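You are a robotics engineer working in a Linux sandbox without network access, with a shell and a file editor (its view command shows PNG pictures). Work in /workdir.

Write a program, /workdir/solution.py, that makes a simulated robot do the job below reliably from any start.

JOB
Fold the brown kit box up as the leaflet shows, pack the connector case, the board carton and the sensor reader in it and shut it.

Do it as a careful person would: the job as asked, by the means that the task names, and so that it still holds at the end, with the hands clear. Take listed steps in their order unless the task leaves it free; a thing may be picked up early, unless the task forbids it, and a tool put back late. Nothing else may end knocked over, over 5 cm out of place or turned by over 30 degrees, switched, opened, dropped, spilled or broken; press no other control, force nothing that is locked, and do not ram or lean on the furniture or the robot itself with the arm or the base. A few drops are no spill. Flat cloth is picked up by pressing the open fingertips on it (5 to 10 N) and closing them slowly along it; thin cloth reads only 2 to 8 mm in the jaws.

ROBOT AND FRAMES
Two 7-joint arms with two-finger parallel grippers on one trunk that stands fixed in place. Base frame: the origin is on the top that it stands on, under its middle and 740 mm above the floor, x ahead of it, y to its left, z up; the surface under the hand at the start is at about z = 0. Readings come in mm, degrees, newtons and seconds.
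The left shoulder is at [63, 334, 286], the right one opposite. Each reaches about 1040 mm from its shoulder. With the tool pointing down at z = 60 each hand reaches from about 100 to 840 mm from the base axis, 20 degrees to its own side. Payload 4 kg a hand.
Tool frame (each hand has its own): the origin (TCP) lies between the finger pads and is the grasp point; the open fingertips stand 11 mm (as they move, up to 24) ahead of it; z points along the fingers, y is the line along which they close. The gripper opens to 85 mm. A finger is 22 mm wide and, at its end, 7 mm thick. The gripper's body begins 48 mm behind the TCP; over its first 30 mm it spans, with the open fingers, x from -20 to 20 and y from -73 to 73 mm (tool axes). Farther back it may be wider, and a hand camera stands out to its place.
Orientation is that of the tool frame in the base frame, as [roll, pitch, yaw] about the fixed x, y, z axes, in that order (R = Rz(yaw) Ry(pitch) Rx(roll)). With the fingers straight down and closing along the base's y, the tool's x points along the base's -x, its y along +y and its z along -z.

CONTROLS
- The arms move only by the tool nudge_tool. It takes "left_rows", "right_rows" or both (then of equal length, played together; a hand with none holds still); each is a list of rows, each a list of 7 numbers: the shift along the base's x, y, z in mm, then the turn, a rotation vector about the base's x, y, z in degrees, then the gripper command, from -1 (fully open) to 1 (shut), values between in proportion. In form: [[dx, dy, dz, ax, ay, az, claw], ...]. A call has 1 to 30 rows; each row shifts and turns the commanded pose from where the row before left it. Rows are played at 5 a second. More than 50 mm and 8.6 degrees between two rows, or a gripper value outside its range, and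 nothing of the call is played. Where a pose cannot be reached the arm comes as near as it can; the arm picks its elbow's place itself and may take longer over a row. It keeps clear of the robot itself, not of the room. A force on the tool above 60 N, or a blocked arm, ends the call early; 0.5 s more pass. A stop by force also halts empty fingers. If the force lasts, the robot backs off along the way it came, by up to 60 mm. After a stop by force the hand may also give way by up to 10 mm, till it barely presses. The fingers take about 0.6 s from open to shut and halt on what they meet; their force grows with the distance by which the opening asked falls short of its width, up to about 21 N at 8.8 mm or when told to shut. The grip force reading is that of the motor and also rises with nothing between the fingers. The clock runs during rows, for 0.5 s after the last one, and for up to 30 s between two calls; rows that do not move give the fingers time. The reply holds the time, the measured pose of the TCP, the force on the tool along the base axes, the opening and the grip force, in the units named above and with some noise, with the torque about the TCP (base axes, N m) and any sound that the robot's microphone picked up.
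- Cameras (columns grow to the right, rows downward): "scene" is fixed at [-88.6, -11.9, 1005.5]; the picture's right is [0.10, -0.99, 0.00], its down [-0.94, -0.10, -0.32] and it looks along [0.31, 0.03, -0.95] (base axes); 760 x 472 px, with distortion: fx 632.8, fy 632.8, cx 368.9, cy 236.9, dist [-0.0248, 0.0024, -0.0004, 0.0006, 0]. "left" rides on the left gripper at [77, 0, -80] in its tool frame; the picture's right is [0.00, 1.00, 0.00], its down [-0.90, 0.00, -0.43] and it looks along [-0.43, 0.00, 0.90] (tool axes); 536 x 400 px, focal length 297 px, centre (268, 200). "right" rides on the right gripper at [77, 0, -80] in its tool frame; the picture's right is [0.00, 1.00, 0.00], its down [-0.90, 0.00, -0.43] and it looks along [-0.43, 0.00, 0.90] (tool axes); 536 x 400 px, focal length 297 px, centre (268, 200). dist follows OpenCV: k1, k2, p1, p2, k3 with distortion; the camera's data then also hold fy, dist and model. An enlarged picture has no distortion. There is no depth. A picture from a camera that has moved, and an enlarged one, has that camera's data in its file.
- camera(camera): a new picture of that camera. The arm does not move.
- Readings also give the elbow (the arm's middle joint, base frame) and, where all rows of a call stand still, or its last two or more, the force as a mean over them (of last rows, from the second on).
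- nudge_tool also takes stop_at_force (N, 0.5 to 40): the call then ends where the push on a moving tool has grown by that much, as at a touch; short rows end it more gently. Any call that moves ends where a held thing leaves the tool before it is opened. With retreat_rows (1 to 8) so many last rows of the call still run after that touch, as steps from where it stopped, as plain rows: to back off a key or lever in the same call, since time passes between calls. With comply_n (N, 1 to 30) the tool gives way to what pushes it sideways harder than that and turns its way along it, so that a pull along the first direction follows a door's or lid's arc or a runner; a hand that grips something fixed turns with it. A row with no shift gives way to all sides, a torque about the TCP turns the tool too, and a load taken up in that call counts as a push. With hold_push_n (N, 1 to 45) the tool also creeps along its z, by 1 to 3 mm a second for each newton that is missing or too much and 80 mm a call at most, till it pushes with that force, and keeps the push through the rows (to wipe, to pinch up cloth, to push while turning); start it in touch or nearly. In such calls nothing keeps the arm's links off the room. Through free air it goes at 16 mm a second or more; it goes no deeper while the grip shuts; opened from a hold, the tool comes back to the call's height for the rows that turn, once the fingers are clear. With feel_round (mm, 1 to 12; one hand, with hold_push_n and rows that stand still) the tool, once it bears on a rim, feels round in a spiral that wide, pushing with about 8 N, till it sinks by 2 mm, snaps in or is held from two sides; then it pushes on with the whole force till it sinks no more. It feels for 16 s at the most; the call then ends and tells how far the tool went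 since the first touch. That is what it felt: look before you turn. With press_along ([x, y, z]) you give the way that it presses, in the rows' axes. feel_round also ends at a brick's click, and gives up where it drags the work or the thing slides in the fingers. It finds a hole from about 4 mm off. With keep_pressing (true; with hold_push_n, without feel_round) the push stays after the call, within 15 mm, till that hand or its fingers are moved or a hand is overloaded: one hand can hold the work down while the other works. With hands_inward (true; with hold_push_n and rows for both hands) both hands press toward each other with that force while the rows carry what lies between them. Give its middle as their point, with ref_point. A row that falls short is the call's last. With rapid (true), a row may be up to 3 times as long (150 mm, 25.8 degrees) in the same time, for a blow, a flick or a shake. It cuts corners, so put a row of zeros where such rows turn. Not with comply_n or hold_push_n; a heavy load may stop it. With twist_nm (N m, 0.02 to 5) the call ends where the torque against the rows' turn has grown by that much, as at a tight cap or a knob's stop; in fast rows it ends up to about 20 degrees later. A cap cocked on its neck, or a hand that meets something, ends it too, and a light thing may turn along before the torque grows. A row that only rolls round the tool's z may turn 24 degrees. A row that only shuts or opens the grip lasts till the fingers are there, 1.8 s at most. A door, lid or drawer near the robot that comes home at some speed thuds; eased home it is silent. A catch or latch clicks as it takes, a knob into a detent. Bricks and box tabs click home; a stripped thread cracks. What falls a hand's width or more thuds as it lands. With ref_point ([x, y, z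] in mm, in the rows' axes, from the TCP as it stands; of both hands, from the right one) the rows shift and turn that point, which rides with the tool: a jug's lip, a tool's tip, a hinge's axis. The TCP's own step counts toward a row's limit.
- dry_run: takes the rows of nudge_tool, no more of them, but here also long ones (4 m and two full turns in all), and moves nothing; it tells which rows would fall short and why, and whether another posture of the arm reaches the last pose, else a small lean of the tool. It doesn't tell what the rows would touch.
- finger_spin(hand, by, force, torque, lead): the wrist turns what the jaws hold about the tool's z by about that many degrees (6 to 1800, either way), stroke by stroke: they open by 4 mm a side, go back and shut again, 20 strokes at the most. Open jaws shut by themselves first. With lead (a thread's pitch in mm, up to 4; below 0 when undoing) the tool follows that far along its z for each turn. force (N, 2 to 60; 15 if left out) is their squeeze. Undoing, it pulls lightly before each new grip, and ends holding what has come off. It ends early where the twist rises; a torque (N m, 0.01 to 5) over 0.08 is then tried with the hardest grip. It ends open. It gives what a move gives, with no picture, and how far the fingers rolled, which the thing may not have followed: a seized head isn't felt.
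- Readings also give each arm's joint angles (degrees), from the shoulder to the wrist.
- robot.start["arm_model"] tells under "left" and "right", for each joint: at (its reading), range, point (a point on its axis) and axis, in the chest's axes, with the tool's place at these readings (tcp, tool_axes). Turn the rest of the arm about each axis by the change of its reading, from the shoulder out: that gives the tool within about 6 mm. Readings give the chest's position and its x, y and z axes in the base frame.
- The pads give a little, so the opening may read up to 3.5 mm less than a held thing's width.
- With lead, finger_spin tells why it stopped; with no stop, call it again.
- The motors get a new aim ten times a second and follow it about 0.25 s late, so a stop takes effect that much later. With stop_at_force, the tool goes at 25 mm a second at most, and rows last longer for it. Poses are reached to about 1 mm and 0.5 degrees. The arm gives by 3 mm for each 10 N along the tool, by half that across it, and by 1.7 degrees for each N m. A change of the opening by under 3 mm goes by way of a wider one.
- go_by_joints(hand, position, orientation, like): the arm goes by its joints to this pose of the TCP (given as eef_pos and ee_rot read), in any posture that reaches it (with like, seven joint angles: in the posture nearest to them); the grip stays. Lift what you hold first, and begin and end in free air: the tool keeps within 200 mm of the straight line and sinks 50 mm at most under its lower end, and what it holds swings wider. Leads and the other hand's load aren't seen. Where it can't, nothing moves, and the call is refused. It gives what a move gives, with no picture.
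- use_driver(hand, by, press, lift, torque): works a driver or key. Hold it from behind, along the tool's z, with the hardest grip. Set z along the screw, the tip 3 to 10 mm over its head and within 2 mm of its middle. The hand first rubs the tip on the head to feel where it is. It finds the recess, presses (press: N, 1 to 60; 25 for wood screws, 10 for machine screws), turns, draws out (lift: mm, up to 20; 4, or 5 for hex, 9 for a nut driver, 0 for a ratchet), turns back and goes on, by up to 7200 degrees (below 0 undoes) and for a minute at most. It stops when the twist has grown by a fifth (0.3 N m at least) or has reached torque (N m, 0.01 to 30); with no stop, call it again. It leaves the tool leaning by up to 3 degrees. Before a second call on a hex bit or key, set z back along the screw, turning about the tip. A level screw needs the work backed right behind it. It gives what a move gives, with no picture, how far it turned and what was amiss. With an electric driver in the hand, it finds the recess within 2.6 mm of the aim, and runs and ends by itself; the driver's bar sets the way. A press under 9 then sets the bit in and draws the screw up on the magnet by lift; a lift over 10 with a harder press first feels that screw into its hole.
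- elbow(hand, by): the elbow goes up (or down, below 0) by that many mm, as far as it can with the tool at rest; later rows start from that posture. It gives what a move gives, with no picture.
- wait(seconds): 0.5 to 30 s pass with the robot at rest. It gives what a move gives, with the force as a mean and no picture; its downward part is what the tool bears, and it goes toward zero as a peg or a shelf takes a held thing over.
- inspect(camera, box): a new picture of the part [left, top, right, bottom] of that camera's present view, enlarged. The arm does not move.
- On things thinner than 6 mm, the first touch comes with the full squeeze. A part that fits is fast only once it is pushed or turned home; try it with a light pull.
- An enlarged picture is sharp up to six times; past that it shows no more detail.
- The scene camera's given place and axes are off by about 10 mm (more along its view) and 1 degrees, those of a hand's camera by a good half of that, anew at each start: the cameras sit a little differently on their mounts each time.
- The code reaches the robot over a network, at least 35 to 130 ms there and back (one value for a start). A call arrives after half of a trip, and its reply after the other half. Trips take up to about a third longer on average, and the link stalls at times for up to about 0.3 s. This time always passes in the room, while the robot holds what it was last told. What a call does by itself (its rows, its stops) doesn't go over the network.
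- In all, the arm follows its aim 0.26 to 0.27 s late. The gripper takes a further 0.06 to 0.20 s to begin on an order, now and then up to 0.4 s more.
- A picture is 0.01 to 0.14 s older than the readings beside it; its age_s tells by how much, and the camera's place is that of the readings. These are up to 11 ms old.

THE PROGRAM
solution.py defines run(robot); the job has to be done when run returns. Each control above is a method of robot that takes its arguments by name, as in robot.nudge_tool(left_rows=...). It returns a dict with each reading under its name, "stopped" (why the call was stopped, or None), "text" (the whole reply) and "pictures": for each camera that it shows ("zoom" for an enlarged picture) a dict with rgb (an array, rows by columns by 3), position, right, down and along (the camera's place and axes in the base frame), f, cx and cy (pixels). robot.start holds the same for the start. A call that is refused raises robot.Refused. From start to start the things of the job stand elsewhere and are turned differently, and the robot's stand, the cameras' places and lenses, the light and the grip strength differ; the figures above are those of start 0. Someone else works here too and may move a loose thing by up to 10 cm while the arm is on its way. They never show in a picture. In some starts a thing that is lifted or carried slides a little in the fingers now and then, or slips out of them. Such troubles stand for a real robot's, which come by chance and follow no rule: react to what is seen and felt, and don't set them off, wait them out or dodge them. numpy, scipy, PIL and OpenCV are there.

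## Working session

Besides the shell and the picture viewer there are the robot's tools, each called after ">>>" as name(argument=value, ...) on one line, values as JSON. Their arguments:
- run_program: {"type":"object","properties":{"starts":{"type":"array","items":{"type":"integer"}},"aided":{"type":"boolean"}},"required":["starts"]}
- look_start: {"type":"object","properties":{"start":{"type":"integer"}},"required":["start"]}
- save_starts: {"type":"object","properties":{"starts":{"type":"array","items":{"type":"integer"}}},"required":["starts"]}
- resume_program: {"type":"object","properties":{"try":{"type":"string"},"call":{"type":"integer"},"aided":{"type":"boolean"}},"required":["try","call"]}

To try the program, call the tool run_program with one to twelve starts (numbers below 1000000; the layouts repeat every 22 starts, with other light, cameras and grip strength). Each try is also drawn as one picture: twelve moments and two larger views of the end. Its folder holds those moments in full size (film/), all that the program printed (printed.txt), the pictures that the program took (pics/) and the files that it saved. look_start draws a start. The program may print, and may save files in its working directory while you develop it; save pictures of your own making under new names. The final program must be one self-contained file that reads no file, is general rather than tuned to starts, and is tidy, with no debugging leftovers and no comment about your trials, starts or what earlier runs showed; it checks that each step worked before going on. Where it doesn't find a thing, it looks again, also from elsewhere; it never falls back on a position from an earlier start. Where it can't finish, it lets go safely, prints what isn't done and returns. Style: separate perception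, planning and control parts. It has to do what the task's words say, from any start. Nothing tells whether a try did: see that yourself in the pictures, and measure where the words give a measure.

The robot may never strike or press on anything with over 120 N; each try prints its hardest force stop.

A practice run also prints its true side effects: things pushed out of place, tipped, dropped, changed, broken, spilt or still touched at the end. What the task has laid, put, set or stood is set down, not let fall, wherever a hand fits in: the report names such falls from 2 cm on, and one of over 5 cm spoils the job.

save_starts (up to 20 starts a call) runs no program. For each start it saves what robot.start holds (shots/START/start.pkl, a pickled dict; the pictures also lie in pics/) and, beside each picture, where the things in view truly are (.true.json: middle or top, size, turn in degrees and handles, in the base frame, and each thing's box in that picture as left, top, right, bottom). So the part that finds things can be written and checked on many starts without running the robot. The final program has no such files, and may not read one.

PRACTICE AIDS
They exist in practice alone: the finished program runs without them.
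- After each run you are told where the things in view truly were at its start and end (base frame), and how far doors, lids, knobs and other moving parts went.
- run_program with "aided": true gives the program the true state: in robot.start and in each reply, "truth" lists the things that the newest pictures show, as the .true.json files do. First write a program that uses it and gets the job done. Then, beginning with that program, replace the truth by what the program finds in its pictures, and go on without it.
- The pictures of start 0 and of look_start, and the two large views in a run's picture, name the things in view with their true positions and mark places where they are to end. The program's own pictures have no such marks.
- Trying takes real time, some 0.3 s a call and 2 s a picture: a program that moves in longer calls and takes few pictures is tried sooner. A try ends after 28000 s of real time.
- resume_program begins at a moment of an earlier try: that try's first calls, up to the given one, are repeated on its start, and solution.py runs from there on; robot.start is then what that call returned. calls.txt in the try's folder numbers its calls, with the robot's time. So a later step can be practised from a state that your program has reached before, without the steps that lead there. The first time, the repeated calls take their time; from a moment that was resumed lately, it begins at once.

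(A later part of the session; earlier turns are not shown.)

```bash
cd /workdir && cat fin/c_arm.py fin/d_plan.py
```

```text
# --------------------------------------------------------------------------
# Planning
# --------------------------------------------------------------------------

UPPER_ARM, FOREARM, WRIST = 421.0, 314.0, 310.0
LAMP_DIRECTION, LAMP_UNDERSIDE, LAMP_LEAN = heading(-42), 455.0, 0.18  # a panel over the bench's right end
LAMP_FROM_BENCH_END = 764.0  # along that direction, from the point of the left end that is abreast of the robot
TURNING_PLACES = [(270, 140), (200, 60), (330, 230)]  # for the left hand; mirrored for the right


def spheres_at(pose):
    """The gripper as spheres (x, y, z, radius)."""
    w, tip = pose.w, finger_length(pose.w)
    spheres = [(0, 0, -58, 22), (0, 0, -95, 42), (-22, 0, -105, 36), (77, 0, -92, 24), (52, 0, -108, 24)]
    for s in (-1, 1):
        spheres += [(0, s * (w / 2 + 3), tip - 11, 12), (0, s * (w / 2 + 5), tip - 28, 12),
                    (0, s * (w / 2 + 16), -22, 17), (0, s * (33 + 0.25 * w), -43, 20),
                    (0, s * (42 + 0.1 * w), -62, 21), (0, s * 25, -72, 23)]
    spheres = np.array(spheres, float)
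    return np.column_stack([pose.p + spheres[:, :3] @ pose.R.T, spheres[:, 3]])


def chain(a, b, radius, count):
    return np.column_stack([np.linspace(a, b, count), np.full(count, float(radius))])


def gap(a, b):
    """Smallest distance between two sets of spheres."""
    distance = np.linalg.norm(a[:, None, :3] - b[None, :, :3], axis=2)
    return float((distance - a[:, 3:] - b[:, 3]).min())


class Arm:
    """Kinematics of one arm; like the controller, it follows the tool with the least joint motion."""

    def __init__(self, model, chest):
        self.q0 = np.array(model["at"], float)
        self.points = np.array(model["point"], float) + chest
        self.axes = np.array([unit(a) for a in model["axis"]])
        self.tcp = np.array(model["tcp"], float) + chest
        self.tool = np.array(model["tool_axes"], float).T
        self.limits = np.array(model["range"], float)
        self.shoulder = self.points[1]
        self.column = chain(self.points[0] * [1, 1, 0], self.shoulder, 52, 7)

    def forward(self, q):
        R, t = np.eye(3), np.zeros(3)
        points, axes = np.empty((7, 3)), np.empty((7, 3))
        for i in range(7):
            points[i], axes[i] = R @ self.points[i] + t, R @ self.axes[i]
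            step = turn(axes[i] * (q[i] - self.q0[i]))
            t, R = step @ (t - points[i]) + points[i], step @ R
        return R @ self.tcp + t, R @ self.tool, points, axes

    def follow(self, q, pose, rounds=10, mobility=1.0):
        """Joint angles at a pose near that of q, or None."""
        for _ in range(rounds):
            p, R, points, axes = self.forward(q)
            error = np.r_[pose.p - p, 300 * cv2.Rodrigues(pose.R @ R.T)[0][:, 0]]
            if np.abs(error).max() < 0.5:
                return q
            J = np.vstack([np.cross(axes, p - points).T, 300 * axes.T]) * mobility
            step = mobility * (J.T @ np.linalg.solve(J @ J.T + 25 * np.eye(6), error))
            q = q + np.degrees(step * min(1.0, 0.4 / np.abs(step).max()))
        return None

    def posture(self, pose, elbow_limit):
        """Joint angles at a pose with the elbow up, but no farther than that toward the lamp; or None."""
        wrist = pose.p - WRIST * pose.R[:, 2] - self.shoulder
        span, side = np.linalg.norm(wrist), self.axes[0, 2]
        if not 200 < span < UPPER_ARM + FOREARM - 5:
            return None
        inner = np.degrees(np.arccos((UPPER_ARM ** 2 + span ** 2 - FOREARM ** 2) / (2 * UPPER_ARM * span)))
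        q2 = np.degrees(np.arccos(wrist[2] / span)) - inner
        q4 = np.degrees(np.arccos((span ** 2 - UPPER_ARM ** 2 - FOREARM ** 2) / (2 * UPPER_ARM * FOREARM)))
        cam, lean = cam_and_lean(pose.R)
        seed = np.array([side * azimuth(wrist), q2, 0, q4, 0, 180 - q2 - q4 + lean @ unit(wrist[:2]),
                         side * wrap(cam - azimuth(wrist))])
        q = self.follow(seed, pose, 30, np.array([1, 1, 0.6, 1, 1, 1, 2]))
        for _ in range(12):
            if q is None or self.forward(q)[2][3] @ LAMP_DIRECTION < elbow_limit:
                break
            q = self.follow(q + [0, 0, 7, 0, 0, 0, 0], pose, 30, np.array([1, 1, 0, 1, 1, 1, 2]))
        return q

    def slack(self, q):
        """Degrees left to the nearest joint limit."""
        return float(np.minimum(q - self.limits[:, 0], self.limits[:, 1] - q).min())

    def spheres(self, q, w):
        p, R, points, _ = self.forward(q)
        return np.vstack([spheres_at(Pose(p, R, w)), chain(p - 135 * R[:, 2], points[5], 47, 6),
                          chain(points[5], points[3], 52, 7), chain(points[3], points[1], 55, 8)[:-2]])

    def ease(self, point, room=285.0):
        """The least lean (base axes) that keeps the wrist that far from the shoulder with the fingertips at point."""
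        away = np.asarray(point, float)[:2] - self.shoulder[:2]
        return unit(away) * np.degrees(np.arcsin(np.clip((room - np.linalg.norm(away)) / 334, 0, 0.8)))


def between(a, b, t):
    return Pose(a.p + t * (b.p - a.p), turn(t * turn_vector(b.R @ a.R.T)) @ a.R, a.w + t * (b.w - a.w))


def subdivide(starts, ways, step, max_turn=8.0):
    """One pose a row for each hand; the hands reach their n-th waypoints together."""
    rows = {hand: [] for hand in ways}
    last = dict(starts)
    for i in range(max(len(way) for way in ways.values())):
        goal = {hand: way[min(i, len(way) - 1)] for hand, way in ways.items()}
        size = max(max(np.linalg.norm(goal[h].p - last[h].p) / step,
                       np.linalg.norm(turn_vector(goal[h].R @ last[h].R.T)) / max_turn) for h in ways)
        count = max(1, int(np.ceil(size - 1e-6)))
        for hand in ways:
            rows[hand] += [between(last[hand], goal[hand], (k + 1) / count) for k in range(count)]
        last.update(goal)
    return rows


Forecast = namedtuple("Forecast", "slack clearance q")


class Room:
    """The two arms and what they have to keep clear of."""

    def __init__(self, start):
        chest = np.array(start["chest position"], float)
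        self.arms = {hand: Arm(start["arm_model"][hand], chest) for hand in HANDS}
        self.post = np.vstack([chain([0, 0, 10], [0, 0, 70], 47, 3), chain([-10, 0, 92], [42, 0, 92], 30, 4),
                               chain([0, 0, 120], [-70, 0, 800], 26, 22)])
        self.leaflet, self.bench_end = Frame(370, 0, 0), 510.0  # as cramped as can be, until they are seen
        self.box = np.zeros((1, 3))  # points along its edges

    def lamp_distance(self):
        return LAMP_FROM_BENCH_END + self.bench_end * LAMP_DIRECTION[1]

    def posture(self, hand, pose, spare=0.0):
        return self.arms[hand].posture(pose, min(self.lamp_distance() - 125, 320) - spare)

    def body(self, q, widths):
        return np.vstack([self.post] + [part for hand, arm in self.arms.items()
                                        for part in (arm.column, arm.spheres(q[hand], widths[hand]))])

    def off_leaflet(self, points):
        u, v, z = self.leaflet.local(points).T
        across, up = polar(1.0, LEAFLET_LEAN)
        return np.maximum(z * up - u * across, np.abs(v) - LEAFLET_HALF_WIDTH - 10)

    def clearance(self, hand, body):
        """Distance of an arm from all that stands still."""
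        above = body[:, 2] - LAMP_UNDERSIDE
        short = self.lamp_distance() - body[:, :3] @ LAMP_DIRECTION
        lamp = np.where(above > 0, short - LAMP_LEAN * above, np.hypot(np.maximum(short, 0), above))
        return min((np.minimum(lamp, self.off_leaflet(body[:, :3])) - body[:, 3]).min(), gap(body, self.post),
                   gap(body, self.arms[other(hand)].column), gap(body[:-13], self.arms[hand].column))

    def forecast(self, rows, q, widths, floor=-np.inf):
        """Least joint slack and clearance along rows of poses, and the joint angles at their end."""
        q = dict(q)
        bodies = {hand: self.arms[hand].spheres(q[hand], widths[hand]) for hand in HANDS}
        slack = clearance = np.inf
        for i in range(len(next(iter(rows.values())))):
            for hand, poses in rows.items():
                arm = self.arms[hand]
                q[hand] = arm.follow(q[hand], poses[i])
                if q[hand] is None:
                    return Forecast(-np.inf, -np.inf, None)
                bodies[hand] = arm.spheres(q[hand], poses[i].w)
                slack = min(slack, arm.slack(q[hand]))
                clearance = min(clearance, self.clearance(hand, bodies[hand]))
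            clearance = min(clearance, gap(bodies[LEFT], bodies[RIGHT]))
            if min(slack, clearance) < floor:
                break
        return Forecast(slack, clearance, q)


def flying_height(points, hand, *poses):
    """For the fingertips to pass over these points anywhere from the hand's own side to the poses."""
    side = 1 if hand == LEFT else -1
    inmost = min([60.0] + [side * pose.p[1] for pose in poses]) - 70
    return points[side * points[:, 1] > inmost, 2].max(initial=43.0) + 15


def route(room, q, starts, goals, widths, heights, spare):
    """Joint moves (hand, pose, angles), one arm at a time, that take the hands to their goals with room to spare."""
    arms, stops, detours, sweeps = room.arms, {}, {}, {}
    for hand in HANDS:
        stops[hand, "start"] = starts[hand], q[hand]
        detours[hand] = [[]]
        goal = goals.get(hand, starts[hand])
        stops[hand, "goal"] = goal, room.posture(hand, goal, spare) if hand in goals else q[hand]
        for k, (x, y) in enumerate(TURNING_PLACES):
            place = np.array([x, y if hand == LEFT else -y, heights[hand] + 50])
            for name, pose in (("out", starts[hand]), ("in", goal)):
                via = Pose(place, tool_axes(cam_and_lean(pose.R)[0], arms[hand].ease(place)), pose.w)
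                stops[hand, (name, k)] = via, room.posture(hand, via)
            detours[hand] += [[("out", k)], [("in", k)], [("out", k), ("in", k)]]

    def sweep(hand, a, b):
        if (hand, a, b) not in sweeps:
            qa, qb = stops[hand, a][1], stops[hand, b][1]
            if qa is None or qb is None or arms[hand].slack(qb) < 1 and b != "goal":
                sweeps[hand, a, b] = -np.inf, []
            else:
                count = int(np.abs((qb - qa) * [1, 1, 1, 1, 0.5, 0.7, 0.3]).max() / 4) + 2
                bodies = [arms[hand].spheres(angles, widths[hand]) for angles in np.linspace(qa, qb, count)]
                sweeps[hand, a, b] = min(min(room.clearance(hand, body),
                                             (body[:, 2] - body[:, 3]).min() - heights[hand] + 30) for body in bodies[1:]), bodies
        return sweeps[hand, a, b]

    plans = []
    for first in goals:
        second = other(first)
        for a, b in itertools.product(detours[first], detours[second] if second in goals else [[]]):
            a = [(first, name) for name in a + ["goal"]]
            b = [(second, name) for name in b + ["goal"]] if second in goals else []
            plans += [a + b] + ([a[:-1] + b + a[-1:]] if len(a) > 1 and b else [])
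    best = -np.inf, None
    for plan in sorted(plans, key=len):
        at, score = {hand: "start" for hand in HANDS}, np.inf
        for hand, name in plan:
            own, bodies = sweep(hand, at[hand], name)
            score = min(score, own)
            if score > best[0]:
                still = arms[other(hand)].spheres(stops[other(hand), at[other(hand)]][1], widths[other(hand)])
                score = min([score] + [gap(body, still) for body in bodies[1:]])
            if score <= best[0]:
                break
            at[hand] = name
        else:
            best = score + 1, plan
            if score > 6:
                break
    if best[0] < -3:
        raise Fault("no free way for the hands")
    return [(hand, *stops[hand, name]) for hand, name in best[1]]



RESTS = {LEFT: Pose(np.array([290.0, 290.0, 210.0]), tool_axes(0), FULL_OPENING),
         RIGHT: Pose(np.array([235.0, -245.0, 185.0]), tool_axes(-45), FULL_OPENING)}


def lookout(room, hand, now, target):
    """A pose on the hand's own side, turned as little as may be, from which its camera sees the target above the fingers."""
    p, cam = target * [1, 1, 0] + [0, 115 if hand == LEFT else -115, 180], cam_and_lean(now.R)[0]
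    for turned in (0, 30, -30, 60, -60):
        lean = np.zeros(2)
        for _ in range(4):
            R = tool_axes(cam + turned, lean)
            lean = lean + np.degrees(R @ unit([-0.22, 0, 1]) - unit(target - p - R @ [77, 0, -80]))[:2]
            lean *= min(1.0, 13 / np.linalg.norm(lean))
        pose = Pose(p, tool_axes(cam + turned, lean), now.w)
        q = room.posture(hand, pose)
        if q is not None and room.arms[hand].slack(q) > 4 and abs(q[6]) < 160:
            break
    return pose


FOLDING_PLACE, PACKING_PLACE = Frame(232, -30, 0), Frame(240, -75, 0)  # where both hands reach every crease
WING_U, WING_V = 102.6, 160.0
Carry = namedtuple("Carry", "frames grips spare")  # grips: the camera side and the added lean of each hand


def clamp(room, frame, grips, clear, height):
    """Both hands with their shut fingers that far from the wings' edges, hardly leaning across those."""
    poses = {}
    for hand, s in ((LEFT, -1), (RIGHT, 1)):
        cam, extra = grips[hand]
        point = (s * (WING_U + PAD_HALF_WIDTH + clear), WING_V, height)
        lean = room.arms[hand].ease(frame.world(point)) @ frame.axes[:2, :2]
        poses[hand] = frame.tip(point, cam, (s * np.clip(s * lean[0], -5, 2), np.clip(lean[1] + extra, -20, 20)))
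    return poses


def carry_frames(room, start, goal, lead):
    """The blank's way, shifted lead times as fast as it is turned, and drawn back wherever it would meet the leaflet."""
    frames = []
    for t in np.linspace(0, 1, 17)[1:]:
        frame = Frame(*start.toward(goal, min(1.0, lead * t)).centre[:2], start.toward(goal, t).yaw)
        over = room.leaflet.local(frame.world(BLANK_CORNERS))[:, 0].max() + 8
        frames.append(Frame(*(frame.centre - max(over, 0) * room.leaflet.axes[:, 0])[:2], frame.yaw))
    return frames


def plan_carry(room, start, goal):
    """How to slide the blank between both hands."""
    best = -3.0, None
    for left, extra, lead, spare, right in itertools.product((0, 180), (0, 12), (1.0, 1.3, 1.7), (0, 60), (0, 180)):
        frames, grips = carry_frames(room, start, goal, lead), {LEFT: (left, 0), RIGHT: (right, extra)}
        first = clamp(room, start, grips, 8, 55)
        q = {hand: room.posture(hand, first[hand], spare) for hand in HANDS}
        if any(angles is None for angles in q.values()):
            continue
        way = [clamp(room, start, grips, 8, 0)] + [clamp(room, frame, grips, 0, 0) for frame in frames]
        rows = subdivide(first, {hand: [poses[hand] for poses in way] for hand in HANDS}, 39.0)
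        slack, clearance, _ = room.forecast(rows, q, dict.fromkeys(HANDS, 0.0), best[0] / 3)
        if min(3 * slack, clearance) > best[0] + 0.5:
            best = min(3 * slack, clearance), Carry(frames, grips, spare)
        if best[0] > 7:
            break
    if best[1] is None:
        raise Fault("no way to slide the blank")
    return best[1]


def off_blank(frames, point):
    """How far a point on the bench is from the flat blank in any of these places."""
    return min(-cv2.pointPolygonTest(np.float32(panel.outline), tuple(frame.local(point)[:2].tolist()), True)
               for frame in frames for panel in PANELS.values())


def spare_room(place, way, point):
    """How far a point is from all that the blank and the fingers need at their working place and on the way there."""
    fingers = [np.linalg.norm(frame.world((s * (WING_U + 18), WING_V, 0))[:2] - point[:2]) - 20 for frame in way for s in (-1, 1)]
    return min([off_blank([place], point) - 42] + fingers + [off_blank([frame], point) - 6 for frame in way[1:]])


def item_spheres(name, frame, z=0.0):
    width, length = np.array(ITEMS[name]) / 2 - 6
    points = [(u, v, z + 9.5) for u in np.linspace(-width, width, 4) for v in np.linspace(-length, length, 7)]
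    return np.column_stack([frame.world(points), np.full(len(points), 8.0)])


def box_spheres(frame, angles):
    points = Shape(frame, angles).points[::2]
    return np.column_stack([points, np.zeros(len(points))])


GRIP_HEIGHT, OVER_WALL = 4.0, 49.0  # of the fingertips over an item's underside; of that over the bench
PARKING = [Frame(x, y, 90) for x, y in ((322, 278), (322, 355), (325, -245), (240, 285), (240, 360), (245, -245))]
SLOTS = {"connector case": (-42.0, 3.0), "board carton": (34.0, 3.0), "sensor reader": (-8.0, 6.0)}
PITCHES = [0] + [sign * pitch for pitch in (4, 9, 14, 20, 27, 36, 45) for sign in (1, -1)]
Grip = namedtuple("Grip", "hand cam pitch width spare")  # cam in the item's axes; pitch leans the wrist to the camera side
Stage = namedtuple("Stage", "frame z")


def slot(box, name):
    return Frame(*box.world((*SLOTS[name], 0))[:2], box.yaw)


def approach_opening(grip):
    return min(grip.width + 16, FULL_OPENING)


def holding(grip, stage, w):
    """The hand's pose with the item at that stage."""
    lean = grip.pitch * heading(grip.cam)[:2]
    return stage.frame.tip((0, 0, stage.z + GRIP_HEIGHT), grip.cam, lean, grip.width)._replace(w=w)


def alike(a, b, distance, angle):
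    """Whether an item lies much the same in two frames."""
    return np.linalg.norm(a.centre - b.centre) < distance and abs(wrap(a.yaw - b.yaw, 180)) < angle


def free_parking(room, name, place, way, others):
    """Places on the bench where an item is out of the way."""
    return [frame for frame in PARKING if gap(item_spheres(name, frame), others) > 14
            and all(spare_room(place, way, point) > 8 and room.off_leaflet(point[None]) > 14
                    for point in item_spheres(name, frame)[::3, :3])]


def low_ways(grip, start, goal, box):
    """Ways for an item, the lower ones first; from behind the raised lid they lead round its far edge."""
    ways, middle = [], start.toward(goal, 0.5)
    wide = Frame(280, np.clip(middle.centre[1], -150, 150), middle.yaw)  # away from the shoulders
    for z in (10.0, 26.0, OVER_WALL):
        ways += [[Stage(frame, z) for frame in frames] for frames in ((start, goal), (start, wide, goal))]
    for u, z in ((122, OVER_WALL), (117, OVER_WALL), (122, 62.0), (122, 80.0)):
        beside = [Frame(*box.world((*at, 0))[:2], box.yaw - grip.cam) for at in ((u - 25, 265), (u, 200), (u, 30))]
        ways.append([Stage(start, OVER_WALL)] + [Stage(frame, z) for frame in beside] + [Stage(goal, OVER_WALL)])
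    return ways


def high_ways(grip, start, goal, box):
    return [[Stage(start, 150.0), Stage(goal, 150.0)]]


def grip_options(room, name, start, goals, hands, cams, failed):
    """Pairs of a grip and an end stage, the plainest first; grips that have failed come later."""
    options = []
    for hand, cam, pitch, goal in itertools.product(hands, cams, PITCHES, goals):
        for spare, about in itertools.product((15, 80, 150) if hand == RIGHT else (0,), (0, 180)):
            grip = Grip(hand, cam, pitch, ITEMS[name][0 if cam % 180 else 1], spare)
            end = Frame(*goal.frame.centre[:2], goal.frame.yaw + about)
            cost = (abs(pitch) + spare / 15 + 8 * (cam % 180 == 0) + 15 * failed.count(grip) + 40 * (hand != nearer_hand(start.frame))
                    + 2 * np.linalg.norm(room.arms[hand].ease(end.centre)) + start.frame.apart(end, 70) / 12)
            options.append((cost, grip, Stage(end, goal.z)))
    return [option[1:] for option in sorted(options, key=lambda option: option[0])]


def nearer_hand(frame):
    return LEFT if frame.centre[1] > 0 else RIGHT


def plan_move(room, name, start, options, box, things):
    """The first grip of the options, with its stages, that takes an item from the start to the end; or None."""
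    resting, postures = {hand: room.posture(hand, RESTS[hand]) for hand in HANDS}, {}

    def above(grip, stage):
        pose = holding(grip, stage, approach_opening(grip))
        return raised(pose, flying_height(things, grip.hand, pose) + 10)

    def passes(grip, q, stages):
        rows = subdivide({grip.hand: above(grip, stages[0])}, {grip.hand: [holding(grip, stage, grip.width) for stage in stages]}, 35.0)
        slack, clearance, _ = room.forecast(rows, {**resting, grip.hand: q}, dict.fromkeys(HANDS, FULL_OPENING), 2)
        return slack > 2 and clearance > 2

    def posture_over(grip, stage):
        """Joint angles for the hand over that stage, if it can also go down to it."""
        key = grip, *stage.frame.centre, stage.frame.yaw
        if key not in postures:
            body = spheres_at(holding(grip, stage, approach_opening(grip)))
            free = gap(body[:5], things) > 3 and (stage.z > 0 or gap(body, things[things[:, 2] > 6]) > -3)
            q = room.posture(grip.hand, above(grip, stage), grip.spare) if free else None
            postures[key] = q if q is not None and passes(grip, q, [stage]) else None
        return postures[key]

    def unhindered(grip, stages):
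        for a, b in zip(stages, stages[1:]):
            for t in np.linspace(0, 1, int(a.frame.apart(b.frame, 70) / 12) + 2):
                stage = Stage(a.frame.toward(b.frame, t), a.z + t * (b.z - a.z))
                item = item_spheres(name, *stage)
                if (room.off_leaflet(item[:, :3]).min() < 12 or gap(item, room.post) < 8
                        or gap(np.vstack([item, spheres_at(holding(grip, stage, grip.width))]), things) < 3):
                    return False
        return True

    for ways, (grip, end) in itertools.product((low_ways, high_ways), options):
        q = posture_over(grip, start)
        if q is not None and posture_over(grip, end) is not None:
            for way in ways(grip, start.frame, end.frame, box):
                if unhindered(grip, way) and passes(grip, q, [start] + way + [end]):
                    return grip, [start] + way + [end]
    return None
```

```bash
cd /workdir && cat fin/e_rig.py fin/f_skills.py
```

```text
# --------------------------------------------------------------------------
# Control
# --------------------------------------------------------------------------

def claw(opening):
    return float(np.clip(1 - 2 * opening / FULL_OPENING, -1, 1))


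class Rig:
    """Moves the hands along waypoints and keeps track of what they were last told."""

    def __init__(self, robot, room):
        self.robot, self.room, self.reply, self.sounds = robot, room, robot.start, []
        self.aim = {hand: self.measured(hand) for hand in HANDS}
        self.sag = {hand: np.zeros(3) for hand in HANDS}  # from the controller's aim to ours

    def measured(self, hand):
        R = Rotation.from_euler("xyz", self.reply[hand + "_ee_rot"], degrees=True).as_matrix()
        width = float(np.clip(self.reply[hand + "_width"], 0, FULL_OPENING))
        return Pose(np.array(self.reply[hand + "_eef_pos"], float), R, width)

    def force(self, hand):
        return np.array(self.reply[hand + "_ft_force"], float)

    def joints(self):
        return {hand: np.array(self.reply[hand + "_joint angles"], float) for hand in HANDS}

    def widths(self):
        return {hand: self.measured(hand).w for hand in HANDS}

    def call(self, name, **arguments):
        try:
            reply = getattr(self.robot, name)(**arguments)
        except self.robot.Refused as refusal:
            raise Fault(f"{name} was refused: {refusal}") from refusal
        if "left_eef_pos" in reply:
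            self.reply = reply
        self.sounds += [line for line in reply["text"].splitlines() if "heard" in line]
        return reply

    def view(self, hand):
        picture = self.call("camera", camera=hand)["pictures"][hand]
        return View(hand, picture, self.room.body(self.joints(), self.widths()))

    def trim(self, *hands):
        """Count the next rows from where the hands truly are, which makes up for the arms' sag."""
        for hand in hands:
            self.sag[hand] = self.sag[hand] + self.measured(hand).p - self.aim[hand].p
            self.aim[hand] = self.measured(hand)._replace(w=self.aim[hand].w)

    def restart(self):
        """After a stop the controller aims at where the hands are."""
        for hand in HANDS:
            pose = self.measured(hand)
            self.aim[hand] = Pose(pose.p + self.sag[hand], pose.R, self.aim[hand].w)

    def go(self, ways, step=39.0, settle=0, **options):
        """Play waypoints (a pose or a list of them for each hand), step mm a row, then settle rows at rest."""
        ways = {hand: [way] if isinstance(way, Pose) else list(way) for hand, way in ways.items()}
        rows = subdivide({hand: self.aim[hand] for hand in ways}, ways, step)
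        self.play({hand: poses + poses[-1:] * settle for hand, poses in rows.items()}, **options)

    def play(self, rows, carrying=False, **options):
        """Card that brushes both fingers counts as a held thing, so its leaving only matters when carrying."""
        while rows:
            steps = {}
            for hand, poses in rows.items():
                poses = [self.aim[hand]] + poses[:MAX_ROWS]
                steps[hand + "_rows"] = [[*map(float, b.p - a.p), *map(float, turn_vector(b.R @ a.R.T)), claw(b.w)]
                                         for a, b in zip(poses, poses[1:])]
            reply = self.call("nudge_tool", **steps, **options)
            self.aim.update({hand: poses[:MAX_ROWS][-1] for hand, poses in rows.items()})
            if reply["stopped"] or "out of reach" in reply["text"]:
                self.restart()
                row = re.search(r"row (\d+)", reply["stopped"] or "")
                if carrying or not row or "left the tool" not in reply["stopped"]:
                    raise Fault(reply["stopped"] or "a pose was out of reach")
                done = min(int(row.group(1)), len(next(iter(rows.values())))) - 1
                first = subdivide(self.aim, {hand: [poses[done]] for hand, poses in rows.items()}, 20.0)
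                rows = {hand: first[hand] + poses[done + 1:] for hand, poses in rows.items()}
            else:
                rows = {hand: poses[MAX_ROWS:] for hand, poses in rows.items() if poses[MAX_ROWS:]}

    def press(self, hand, force):
        """Press down with a hand and keep that up until it moves again."""
        still = [[0.0] * 6 + [claw(self.aim[hand].w)]] * 5
        self.call("nudge_tool", **{hand + "_rows": still}, hold_push_n=force, press_along=[0, 0, -1], keep_pressing=True)

    def swing(self, hand, pose, q):
        """Move one arm by its joints."""
        self.call("go_by_joints", hand=hand, position=[float(a) for a in pose.p], like=[float(a) for a in q],
                  orientation=[float(a) for a in Rotation.from_matrix(pose.R).as_euler("xyz", degrees=True)])
        self.aim[hand], self.sag[hand] = pose._replace(w=self.aim[hand].w), np.zeros(3)
        if self.reply["stopped"]:
            self.restart()
            raise Fault(self.reply["stopped"])

    def fly(self, goals, spare=0.0, lowest=0.0):
        """Take the hands through free air to the goals, the right elbow by spare mm more off the lamp."""
        room = self.room
        heights = {hand: max(lowest, flying_height(room.box, hand, self.aim[hand], goals.get(hand, self.aim[hand]))) for hand in HANDS}

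        def aloft(hand, pose):
            return raised(pose, max(0.0, heights[hand] + 24 - pose.p[2]))
        up = {hand: aloft(hand, self.aim[hand]) for hand in goals}
        above = {hand: aloft(hand, goal) for hand, goal in goals.items()}
        postures = {hand: room.posture(hand, pose, spare) for hand, pose in above.items()}
        if any(q is None for q in postures.values()):
            raise Fault("a pose is out of reach")
        rows = subdivide(self.aim, {hand: [up[hand], above[hand], goals[hand]] for hand in goals}, 39.0)
        slack, clearance, q = room.forecast(rows, self.joints(), self.widths(), 2)
        if slack > 2 and clearance > 5 and all(np.abs(q[h] - postures[h])[[0, 2]].max() < 6 for h in goals):
            return self.play({hand: poses + poses[-1:] for hand, poses in rows.items()})
        if any(up[hand].p[2] > self.aim[hand].p[2] + 2 for hand in goals):
            self.go(up)
        widths = {hand: max(self.aim[hand].w, goals.get(hand, self.aim[hand]).w) for hand in HANDS}
        for hand, pose, q in route(room, self.joints(), self.aim, above, widths, heights, spare):
            self.swing(hand, pose, q)
        self.go(goals, settle=1)

    def lift(self, *hands, by=45.0):
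        self.go({hand: [raised(self.aim[hand], 9), raised(self.aim[hand], by)] for hand in hands}, 20)

    def lower(self, hand, goal, opening):
        """Take what a hand holds down till it bears, a little past the goal at the most, and let go of it there."""
        try:
            self.go({hand: raised(goal, -4)}, 5, carrying=True, stop_at_force=4)
        except Fault:
            pass
        self.go({hand: self.aim[hand]._replace(w=opening)}, settle=3)


Hold = namedtuple("Hold", "at cam lean")  # where a hand presses the card down, in the box's axes
Crease = namedtuple("Crease", "hand along cam lean radii angle hold")  # along: at the lift and at the end of the bend
Ear = namedtuple("Ear", "hand cam bias hold")

CREASES = {  # card keeps little more than half of a bend, so each is bent far past its place
    "far side": Crease(RIGHT, (-20, -40), 180, (2, 0), (0.76, 0.76), 164, Hold((-40, 20), 180, (-6, 12))),
    "near side": Crease(RIGHT, (32, 42), 0, (0, 0), (0.76, 0.76), 164, Hold((40, 10), 0, (14, 12))),
    "far wing": Crease(LEFT, (160, 160), 180, (0, 8), (0.76, 1.2), 166, Hold((-45, 115), 0, (-8, -8))),
    "near wing": Crease(LEFT, (-160, -160), 180, (0, -8), (0.76, 1.2), 166, Hold((45, 140), -45, (15, 0))),
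    "flap": Crease(LEFT, (-20, -20), 90, (8, 0), (0.76, 0.76), 112, Hold((-30, 110), -45, (0, -10)))}
ON_INNER_WALL = Hold((50, -120), -45, (15, 0))
EARS = {"far front ear": Ear(RIGHT, -45, 0, Hold((0, 120), 135, (8, 8))),
        "near front ear": Ear(LEFT, -135, 0, ON_INNER_WALL),
        "near back ear": Ear(LEFT, -25, -8, ON_INNER_WALL),
        "far back ear": Ear(LEFT, 45, 0, ON_INNER_WALL)}
ON_BASE = Hold((-3, 20), 90, (10, 31))
ROOF = {"front wall": 90, "wall top": 80, "inner wall": 12}  # with the inner wall lying level on the ears
ROLL_V = -53.5  # the middle of the rolled front wall


class Folder:
    """The hands' work on the box as it was last seen; confirm(hand) raises a Fault if it has moved since."""

    def __init__(self, rig, box, angles, confirm):
        self.rig, self.box, self.angles, self.confirm = rig, box, angles, confirm

    def holding(self, hold, height):
        return self.box.tip((*hold.at, height), hold.cam, hold.lean)

    def hover(self, poses, spare=0.0):
        self.rig.fly(poses, spare)
        self.confirm(list(poses))

    def engage(self, hand, hold, way, force, spare=0.0):
        """Bring a hand down its way of three poses, and the other one onto the card, which it then presses down."""
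        rig, holder = self.rig, other(hand)
        self.hover({holder: self.holding(hold, 55), hand: way[0]}, spare)
        rig.go({holder: self.holding(hold, 9), hand: way[1]}, 20, 1)
        rig.trim(*HANDS)
        if rig.force(holder)[2] > 6:
            raise Fault("the holding hand came down on something")
        rig.go({holder: self.holding(hold, 3 - force / 2.3), hand: way[2]}, 5, 1)
        rig.press(holder, force)

    def slide(self, carry):
        """Clamp the blank by the edges of its wings and slide it."""
        rig = self.rig

        def poses(frame, clear, height):
            return clamp(rig.room, frame, carry.grips, clear, height)
        self.hover(poses(self.box, 8, 55), carry.spare)
        rig.go(poses(self.box, 8, 8), 20, 1)
        rig.trim(*HANDS)
        rig.go(poses(self.box, 8, 0), 3)
        rig.go(poses(self.box, -4.5, 0), 3, 1)
        if (rig.force(RIGHT) - rig.force(LEFT)) @ self.box.axes[:, 0] < 4:
            raise Fault("the blank is not between the hands")
        way = [poses(frame, -4.5, 0.5) for frame in carry.frames]
        rig.go({hand: [pair[hand] for pair in way] for hand in HANDS}, 15, 1)
        rig.go(poses(carry.frames[-1], 6, 1), 4)
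        rig.lift(*HANDS)

    def crease(self, name):
        """Lift a panel by pushing on its free edge, and bend it over."""
        rig, box, panel, how = self.rig, self.box, PANELS[name], CREASES[name]
        out, across, hand = heading(panel.out), heading(panel.out + 90), how.hand
        outline = np.array(panel.outline)
        hinge = panel.hinge @ out[:2]
        length, width = (outline @ out[:2]).max() - hinge, np.ptp(outline @ across[:2])
        shift, preload, sink = 0.0, 6.0, 1.5

        def finger(reach, height, along=how.along[0]):
            return box.tip(out * (hinge + shift + reach + PAD_HALF_WIDTH) + across * along + UP * height, how.cam, how.lean)

        def over(a):
            radius = length * np.interp(a, (125, 160), how.radii)
            return finger(polar(radius, a)[0] + polar(CREASE_Z, a)[1],
                          polar(min(radius, length), a)[1] + CREASE_Z - polar(CREASE_Z, a)[0], np.interp(a, (60, 100), how.along))
        self.engage(hand, how.hold, [finger(length + 7, z) for z in (55, 6, -1)], 30)
        if self.angles[name] < 12:
            reach = length - 4
            for _ in range(4):
                rig.go({hand: finger(reach, -sink)}, 4, 1)
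                missing = 4.0 * width / length - rig.force(hand) @ box.axes @ out
                if missing < 1.5:
                    break
                reach -= np.clip(missing / 1.8, 1, 4)
                sink += np.clip(rig.measured(hand).p[2] - finger(reach, 0).p[2], 0, 2)
            else:
                raise Fault("the finger met no edge")
            preload = (rig.measured(hand).p - rig.aim[hand].p) @ box.axes @ out
            shift = reach + preload - length + 0.5
            rig.go({hand: [finger(polar(length, a)[0] - preload, 1 - sink + polar(0.9 * length, a)[1]) for a in range(5, 30, 5)]
                    + [finger(length + 2, polar(0.9 * length, 25)[1] - 6), finger(length + 3, 0.5 - sink / 2)]}, 6)
        low = polar(length, 8)[1] + sink / 2
        rig.go({hand: [finger(polar(length, a)[0] - preload * np.interp(a, (8, 60), (0.95, 0.2)), polar(length, a)[1] - low)
                       for a in (8, 13, 20, 28, 36, 44, 52, 60)]}, 6)
        if self.angles[name] < 45 and rig.force(hand) @ box.axes @ out < 0.8:
            raise Fault("the edge slipped off the finger")
        rig.go({hand: [over(a) for a in np.linspace(70, how.angle, 7)]}, 6)
        for _ in range(3):
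            high = rig.measured(hand).p[2] - over(how.angle).p[2]
            if high < 1 or rig.force(hand)[2] > 35:
                break
            rig.go({hand: raised(rig.aim[hand], -min(1.3 * high, 7))}, 4)
        rig.go({hand: [rig.aim[hand]] * 4 + [over(a) for a in np.linspace(how.angle, 65, 6)[1:]]}, 12)
        rig.lift(*HANDS)

    def ear(self, name):
        """Sweep an ear round its upright hinge, low down and leaning away from it."""
        rig, how = self.rig, EARS[name]
        s, t, R = SIDES[name.split()[0]], ENDS[name.split()[1]], tool_axes(how.cam)

        def finger(a, height=5.0, off=0.0):
            cos, sin = polar(1.0, a)
            along, normal = np.array([-s * sin, t * cos, 0]), np.array([s * cos, t * sin, 0])
            support = PAD_HALF_WIDTH * abs(normal @ R[:, 0]) + PAD_THICKNESS * abs(normal @ R[:, 1])
            point = [s * 78, t * SIDE_V, height] + np.interp(a, (0, 90), (35, 31)) * along + (CREASE_Z + support + off) * normal
            return self.box.tip(point, how.cam, (np.interp(a, (-10, 15), (0, 7)) * normal + how.bias * along)[:2])
        first = np.clip(self.angles[name] + 4, -55, -35)
        self.engage(how.hand, how.hold, [finger(first, z, 9) for z in (55, 9, 5)], 22, 20)
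        rig.go({how.hand: [finger(a) for a in np.linspace(first, 70, 9)]}, 9)
        rig.go({how.hand: [finger(a) for a in np.linspace(70, 155, 8)[1:]]}, 8, 3, stop_at_force=15)
        rig.go({how.hand: [finger(130), finger(95), finger(65), finger(65, 58)]}, 18)
        rig.lift(other(how.hand))

    def stand(self, name):
        """Push a side that has sunk back upright."""
        s = SIDES[name.split()[0]]

        def finger(u, height):
            return self.box.tip((s * u, 25, height), s * 45)
        self.engage(LEFT, ON_INNER_WALL, [finger(106, 58), finger(106, 33), finger(100, 33)], 22)
        self.rig.go({LEFT: finger(89.4, 33)}, 4)
        self.rig.go({LEFT: [finger(100, 33), finger(100, 58)]}, 20)
        self.rig.lift(RIGHT)

    def astride(self, v, z, w=42.0, u=24.0):
        """The fingers across the front wall, with the inner pad's end at v, z."""
        return self.box.tip((u, v - w / 2, z), 0, (np.interp(v, (-130, -60), (16, 6)), 0), w)

    def raise_front(self):
        """Lift the front panels by their side edge, push them upright, and bend the inner wall over the ears."""
        rig = self.rig

        def beside(a, off, z=0.0):
            reach, height = polar(68, a)
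            return self.box.tip((71.2 + PAD_HALF_WIDTH + off, -BASE_V - reach, height + z), 0)

        def wall(a):
            reach, height = polar(82, a)
            return self.astride(-BASE_V - reach - np.interp(a, (20, 90), (4, 8)), height - 14)

        def roof(a):
            reach, height = polar(33, a)
            return self.astride(-BASE_V + reach - polar(8, a)[1], 42.5 + height)
        behind = [self.astride(-BASE_V - 92, z) for z in (80, 14)]
        if self.angles["front wall"] < 20:
            self.engage(RIGHT, ON_BASE, [beside(0, 8, 55), beside(0, 8, 6), beside(0, 6, -1)], 40, 50)
            rig.go({RIGHT: beside(0, -6, -1)}, 4, 1)
            rig.go({RIGHT: [beside(a, -6, -1) for a in (*range(5, 45, 5), 50, 60, 70, 80)]}, 8)
            if rig.force(RIGHT) @ self.box.axes[:, 0] < 2.5:
                raise Fault("the edge slipped off the finger")
            rig.go({RIGHT: [beside(70, -4), beside(60, 10)]}, 15)
            rig.go({RIGHT: [beside(60, 10, 20)] + behind}, 25, 1)
            rig.trim(RIGHT)
        else:
            self.engage(RIGHT, ON_BASE, behind + behind[1:], 40, 50)
        rig.go({RIGHT: [wall(a) for a in range(20, 91, 10)]}, 10)
        rig.go({RIGHT: [roof(a) for a in range(75, -1, -15)]}, 6)

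    def regain_front(self):
        """Draw front panels that are already creased back over the ears."""
        way = []
        for t in np.linspace(0, 1, 7):
            angles = {name: angle + t * max(ROOF.get(name, 0) - angle, 0) for name, angle in self.angles.items()}
            R, shift = placements(Frame(0, 0, 0), angles)["inner wall"]
            way.append(self.astride(*(R @ [0, -129, 0] + shift)[1:]))
        self.engage(RIGHT, ON_BASE, [raised(way[0], z) for z in (40, 16, 8)], 40, 50)
        self.rig.go({RIGHT: way}, 6)

    def roll_front(self):
        """Roll the inner wall in over the ears: slide off its end, squeeze it home, and push its tabs into their slots."""
        rig, box = self.rig, self.box
        if self.angles["wall top"] < 25:
            self.raise_front()
        else:
            self.regain_front()
        rig.go({RIGHT: [self.astride(-24.5, 35), self.astride(-24.5, 30, 35)]}, 8, 2)
        for u in (-5, 10, -10):  # the pad would stick to the card and curl up, did it not slide along the wall
            rig.go({RIGHT: [self.astride(-24.5, 9, 35, u), self.astride(-24.5, 3.5, 35, 0)]}, 6, 1)
            rig.go({RIGHT: [self.pinching(box, 3.5, w, -59 + max(w, 11) / 2) for w in (31, 26, 21, 16, 11, 6, 0)]}, 4, 2)
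            if rig.measured(RIGHT).w < 12:
                break
        rig.sounds.clear()
        for _ in range(3 if 6 < rig.measured(RIGHT).w < 12 else 0):
            rig.go({RIGHT: [self.pinching(box, z, w) for z, w in ((4, 14), (4, 14), (4, 14), (12, 14), (12, 0))]}, 4, 3)
            rig.go({RIGHT: self.pinching(box, -2, 0)}, 3, 1)
            if rig.sounds:
                break
        rig.go({RIGHT: [self.pinching(box, 8, 0), self.astride(-19, 8, 50, 0)]}, 3, 3)
        rig.lift(RIGHT, by=70)
        rig.lift(LEFT)

    @staticmethod
    def pinching(box, height, w, v=ROLL_V):
        return box.tip((0, v, height), 0, (6, 0), w)

    def drag(self, goal):
        """Pinch the rolled front wall and draw the box to the goal."""
        rig = self.rig
        rig.fly({LEFT: RESTS[LEFT]})
        self.hover({RIGHT: self.pinching(self.box, 58, 26)}, 30)
        rig.go({RIGHT: self.pinching(self.box, 22, 26)}, 12, 1)
        rig.trim(RIGHT)
        rig.go({RIGHT: self.pinching(self.box, 22, 0)}, 5, 3)
        if rig.measured(RIGHT).w < 4:
            raise Fault("the front wall is not in the fingers")
        rig.go({RIGHT: self.pinching(goal, 22, 0)}, 12, 1)
        rig.go({RIGHT: self.pinching(goal, 22, 26)}, 5, 3)
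        rig.lift(RIGHT)

    def back_wall(self):
        """Raise the lid by a wing, then push it from behind till the back wall stands against the ears."""
        rig, box, hinge = self.rig, self.box, np.array([0, BASE_V, CREASE_Z])

        def on_wing(a, w, height=9.0):
            pose, R = tip_pose((LID_U, 158, height), tool_axes(90, (0, 27)), w), turn([a, 0, 0])
            return box.place(Pose(hinge + R @ (pose.p - hinge), R @ pose.R, w))

        def behind(a):
            lean = np.interp(a, (30, 90), (8, 0)), np.interp(a, (30, 120), (0, 8))
            if a <= 90:
                v, z = polar(143.6, a)
                v, z = v + 1.5 - np.interp(a, (70, 90), (35, 0)) * np.tan(np.radians(lean[1])), max(z - 35, 12)
            else:
                v, z = np.add(polar(68, a), polar(1.5, a - 90)) + [0, 40.5]
            return box.tip((0, BASE_V + v + PAD_HALF_WIDTH, z - 3), 90, lean)
        hold, start = Hold((0, 0), -90, (13, -24)), box.tip((0, 234, 95), 90, (8, 0))
        if self.angles["back wall"] + self.angles["lid"] < 10:
            self.engage(LEFT, hold, [on_wing(0, 26, z) for z in (55, 9, 9)], 20)
            rig.go({LEFT: on_wing(0, 0)}, 5, 1)
            rig.go({LEFT: [on_wing(a, 0) for a in range(6, 48, 6)]}, 12)
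            rig.go({LEFT: [on_wing(30, 0), on_wing(18, 0), on_wing(18, 26), on_wing(18, 26, 50)]}, 20)
            rig.go({LEFT: [start, raised(start, -83)]})
            rig.trim(LEFT)
        else:
            self.engage(LEFT, hold, [start, raised(start, -83), raised(start, -83)], 20)
        rig.go({LEFT: [behind(a) for a in range(12, 103, 10)]}, 12, 2)
        rig.go({LEFT: [behind(a) for a in range(90, 30, -10)] + [raised(start, -50)]}, 25)
        rig.lift(RIGHT, by=60)

    def corner(self, v, z, cam, across, tilt, w, toward, side=0):
        """The pose whose fingertip corner farthest toward (v, z) lies at v, z; side picks the finger on that side in v."""
        R = turn([-tilt, 0, 0]) @ tool_axes(cam, (across, 0))
        ys = [s * y for s in (-1, 1) if side * s * R[1, 1] >= 0 for y in (w / 2, w / 2 + PAD_THICKNESS)]
        corners = np.array([(x, y, finger_length(w)) for x in (-PAD_HALF_WIDTH, PAD_HALF_WIDTH) for y in ys]) @ R.T
        best = corners[np.argmax(corners[:, 1:] @ toward)]
        return self.box.place(Pose(np.array([-corners[:, 0].mean(), v - best[1], z - best[2]]), R, w))

    def shut(self):
        """The left hand leads the lid down and backs the box, while the right one tucks the flap in."""
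        rig, span = self.rig, 62.0

        def edge(v, z, tilt=-20):
            return self.corner(v, z, -90, 13, tilt, 0, (1, -1))

        def behind(a):
            if a <= 60:
                v, z = polar(143.6, a)
                return self.corner(BASE_V + v - 10, z - 22, 0, 16, 38, span, (-1, 0), -1)
            v, z = polar(np.interp(a, (60, 90), (118, 94)), a)
            return self.corner(BASE_V + v + 1.5, z + 1.5, 0, 14, 40, span, (-1, 0), -1)

        def on_lid(a):
            (v, z), (out, rise) = polar(55, 90 + a), polar(1.5, a)
            return self.corner(BASE_V + v + out, 40.5 + z + rise, 0, 12, 42, span, (-out, -rise), -1)

        def fork(a, off=0.0):
            """One finger behind the back wall, the other on the lid."""
            tilt = np.interp(a, (52, 90), (42, 14))
            v, (cos, sin) = 59.0 - polar(span, tilt)[0], polar(1.0, a)
            return self.corner(v, 40.5 + ((BASE_V - v) * cos + 1.5 + off) / sin, 0, 12, tilt, span, (0.3, -1), -1)
        rear = self.box.local(Shape(self.box, self.angles).points)[:, 1].max()
        ready = self.corner(max(rear + 14, 175), 45, 0, 16, 38, span, (-1, 0), -1)
        self.hover({RIGHT: edge(-45, 68), LEFT: raised(ready, 80)}, 45)
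        rig.go({RIGHT: edge(-45, 53), LEFT: ready}, 20, 1)
        rig.trim(*HANDS)
        rig.go({RIGHT: edge(-45, 39)}, 5)
        rig.press(RIGHT, 25)
        rig.go({LEFT: [behind(a) for a in range(30, 91, 10)]}, 12)
        rig.go({LEFT: [on_lid(a) for a in (10, 20, 30, 40, 46)] + [fork(52)]}, 8, 1)
        if rig.force(LEFT)[2] > 6:
            raise Fault("a wing caught on a side")
        rig.go({RIGHT: raised(rig.aim[RIGHT], 14)}, 5)
        rig.go({RIGHT: [edge(-64, 60), edge(-64, 113), edge(-43, 113), edge(-43, 104)]}, 20, 1)
        rig.trim(RIGHT)
        for a, z, tilt in ((53, 97, -20), (56, 86, -20), (60, 76, -20), (65, 66, -18), (71, 55, -15), (77, 45, -12)):
            rig.go({RIGHT: edge(-43, z, tilt), LEFT: fork(a, 0.5)}, 4)
        rig.go({LEFT: fork(80)}, 3)
        rig.go({RIGHT: edge(-53, 46, -12)}, 3)
        rig.go({LEFT: fork(87)}, 3, 1)
        rig.go({RIGHT: [edge(-53, 65, -12), edge(-36, 65, -25)]}, 15)
        rig.go({RIGHT: edge(-36, 44, -25)}, 5, 1)
        rig.lift(LEFT, by=50)
        rig.lift(RIGHT, by=50)


def move_item(rig, grip, stages):
    """From above the first stage, pick an item up and set it down, by touch, at the last."""
    hand, wide, tight = grip.hand, approach_opening(grip), grip.width - 12
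    rig.go({hand: raised(holding(grip, stages[0], wide), 22)}, 25, 1)
    rig.trim(hand)
    rig.go({hand: holding(grip, stages[0], wide)}, 8, 1, stop_at_force=12)
    rig.go({hand: holding(grip, stages[0], tight)}, settle=3)
    if abs(rig.measured(hand).w - grip.width + 1.5) > 4.5:
        raise Fault("the item is not in the fingers")
    rig.go({hand: [holding(grip, stage, tight) for stage in stages[1:-1]]}, 20, 1, carrying=True)
    if rig.measured(hand).w < grip.width - 7:
        raise Fault("the item slipped out")
    rig.trim(hand)
    rig.lower(hand, holding(grip, stages[-1], tight), grip.width + 6)
    rig.lift(hand, by=60)
```

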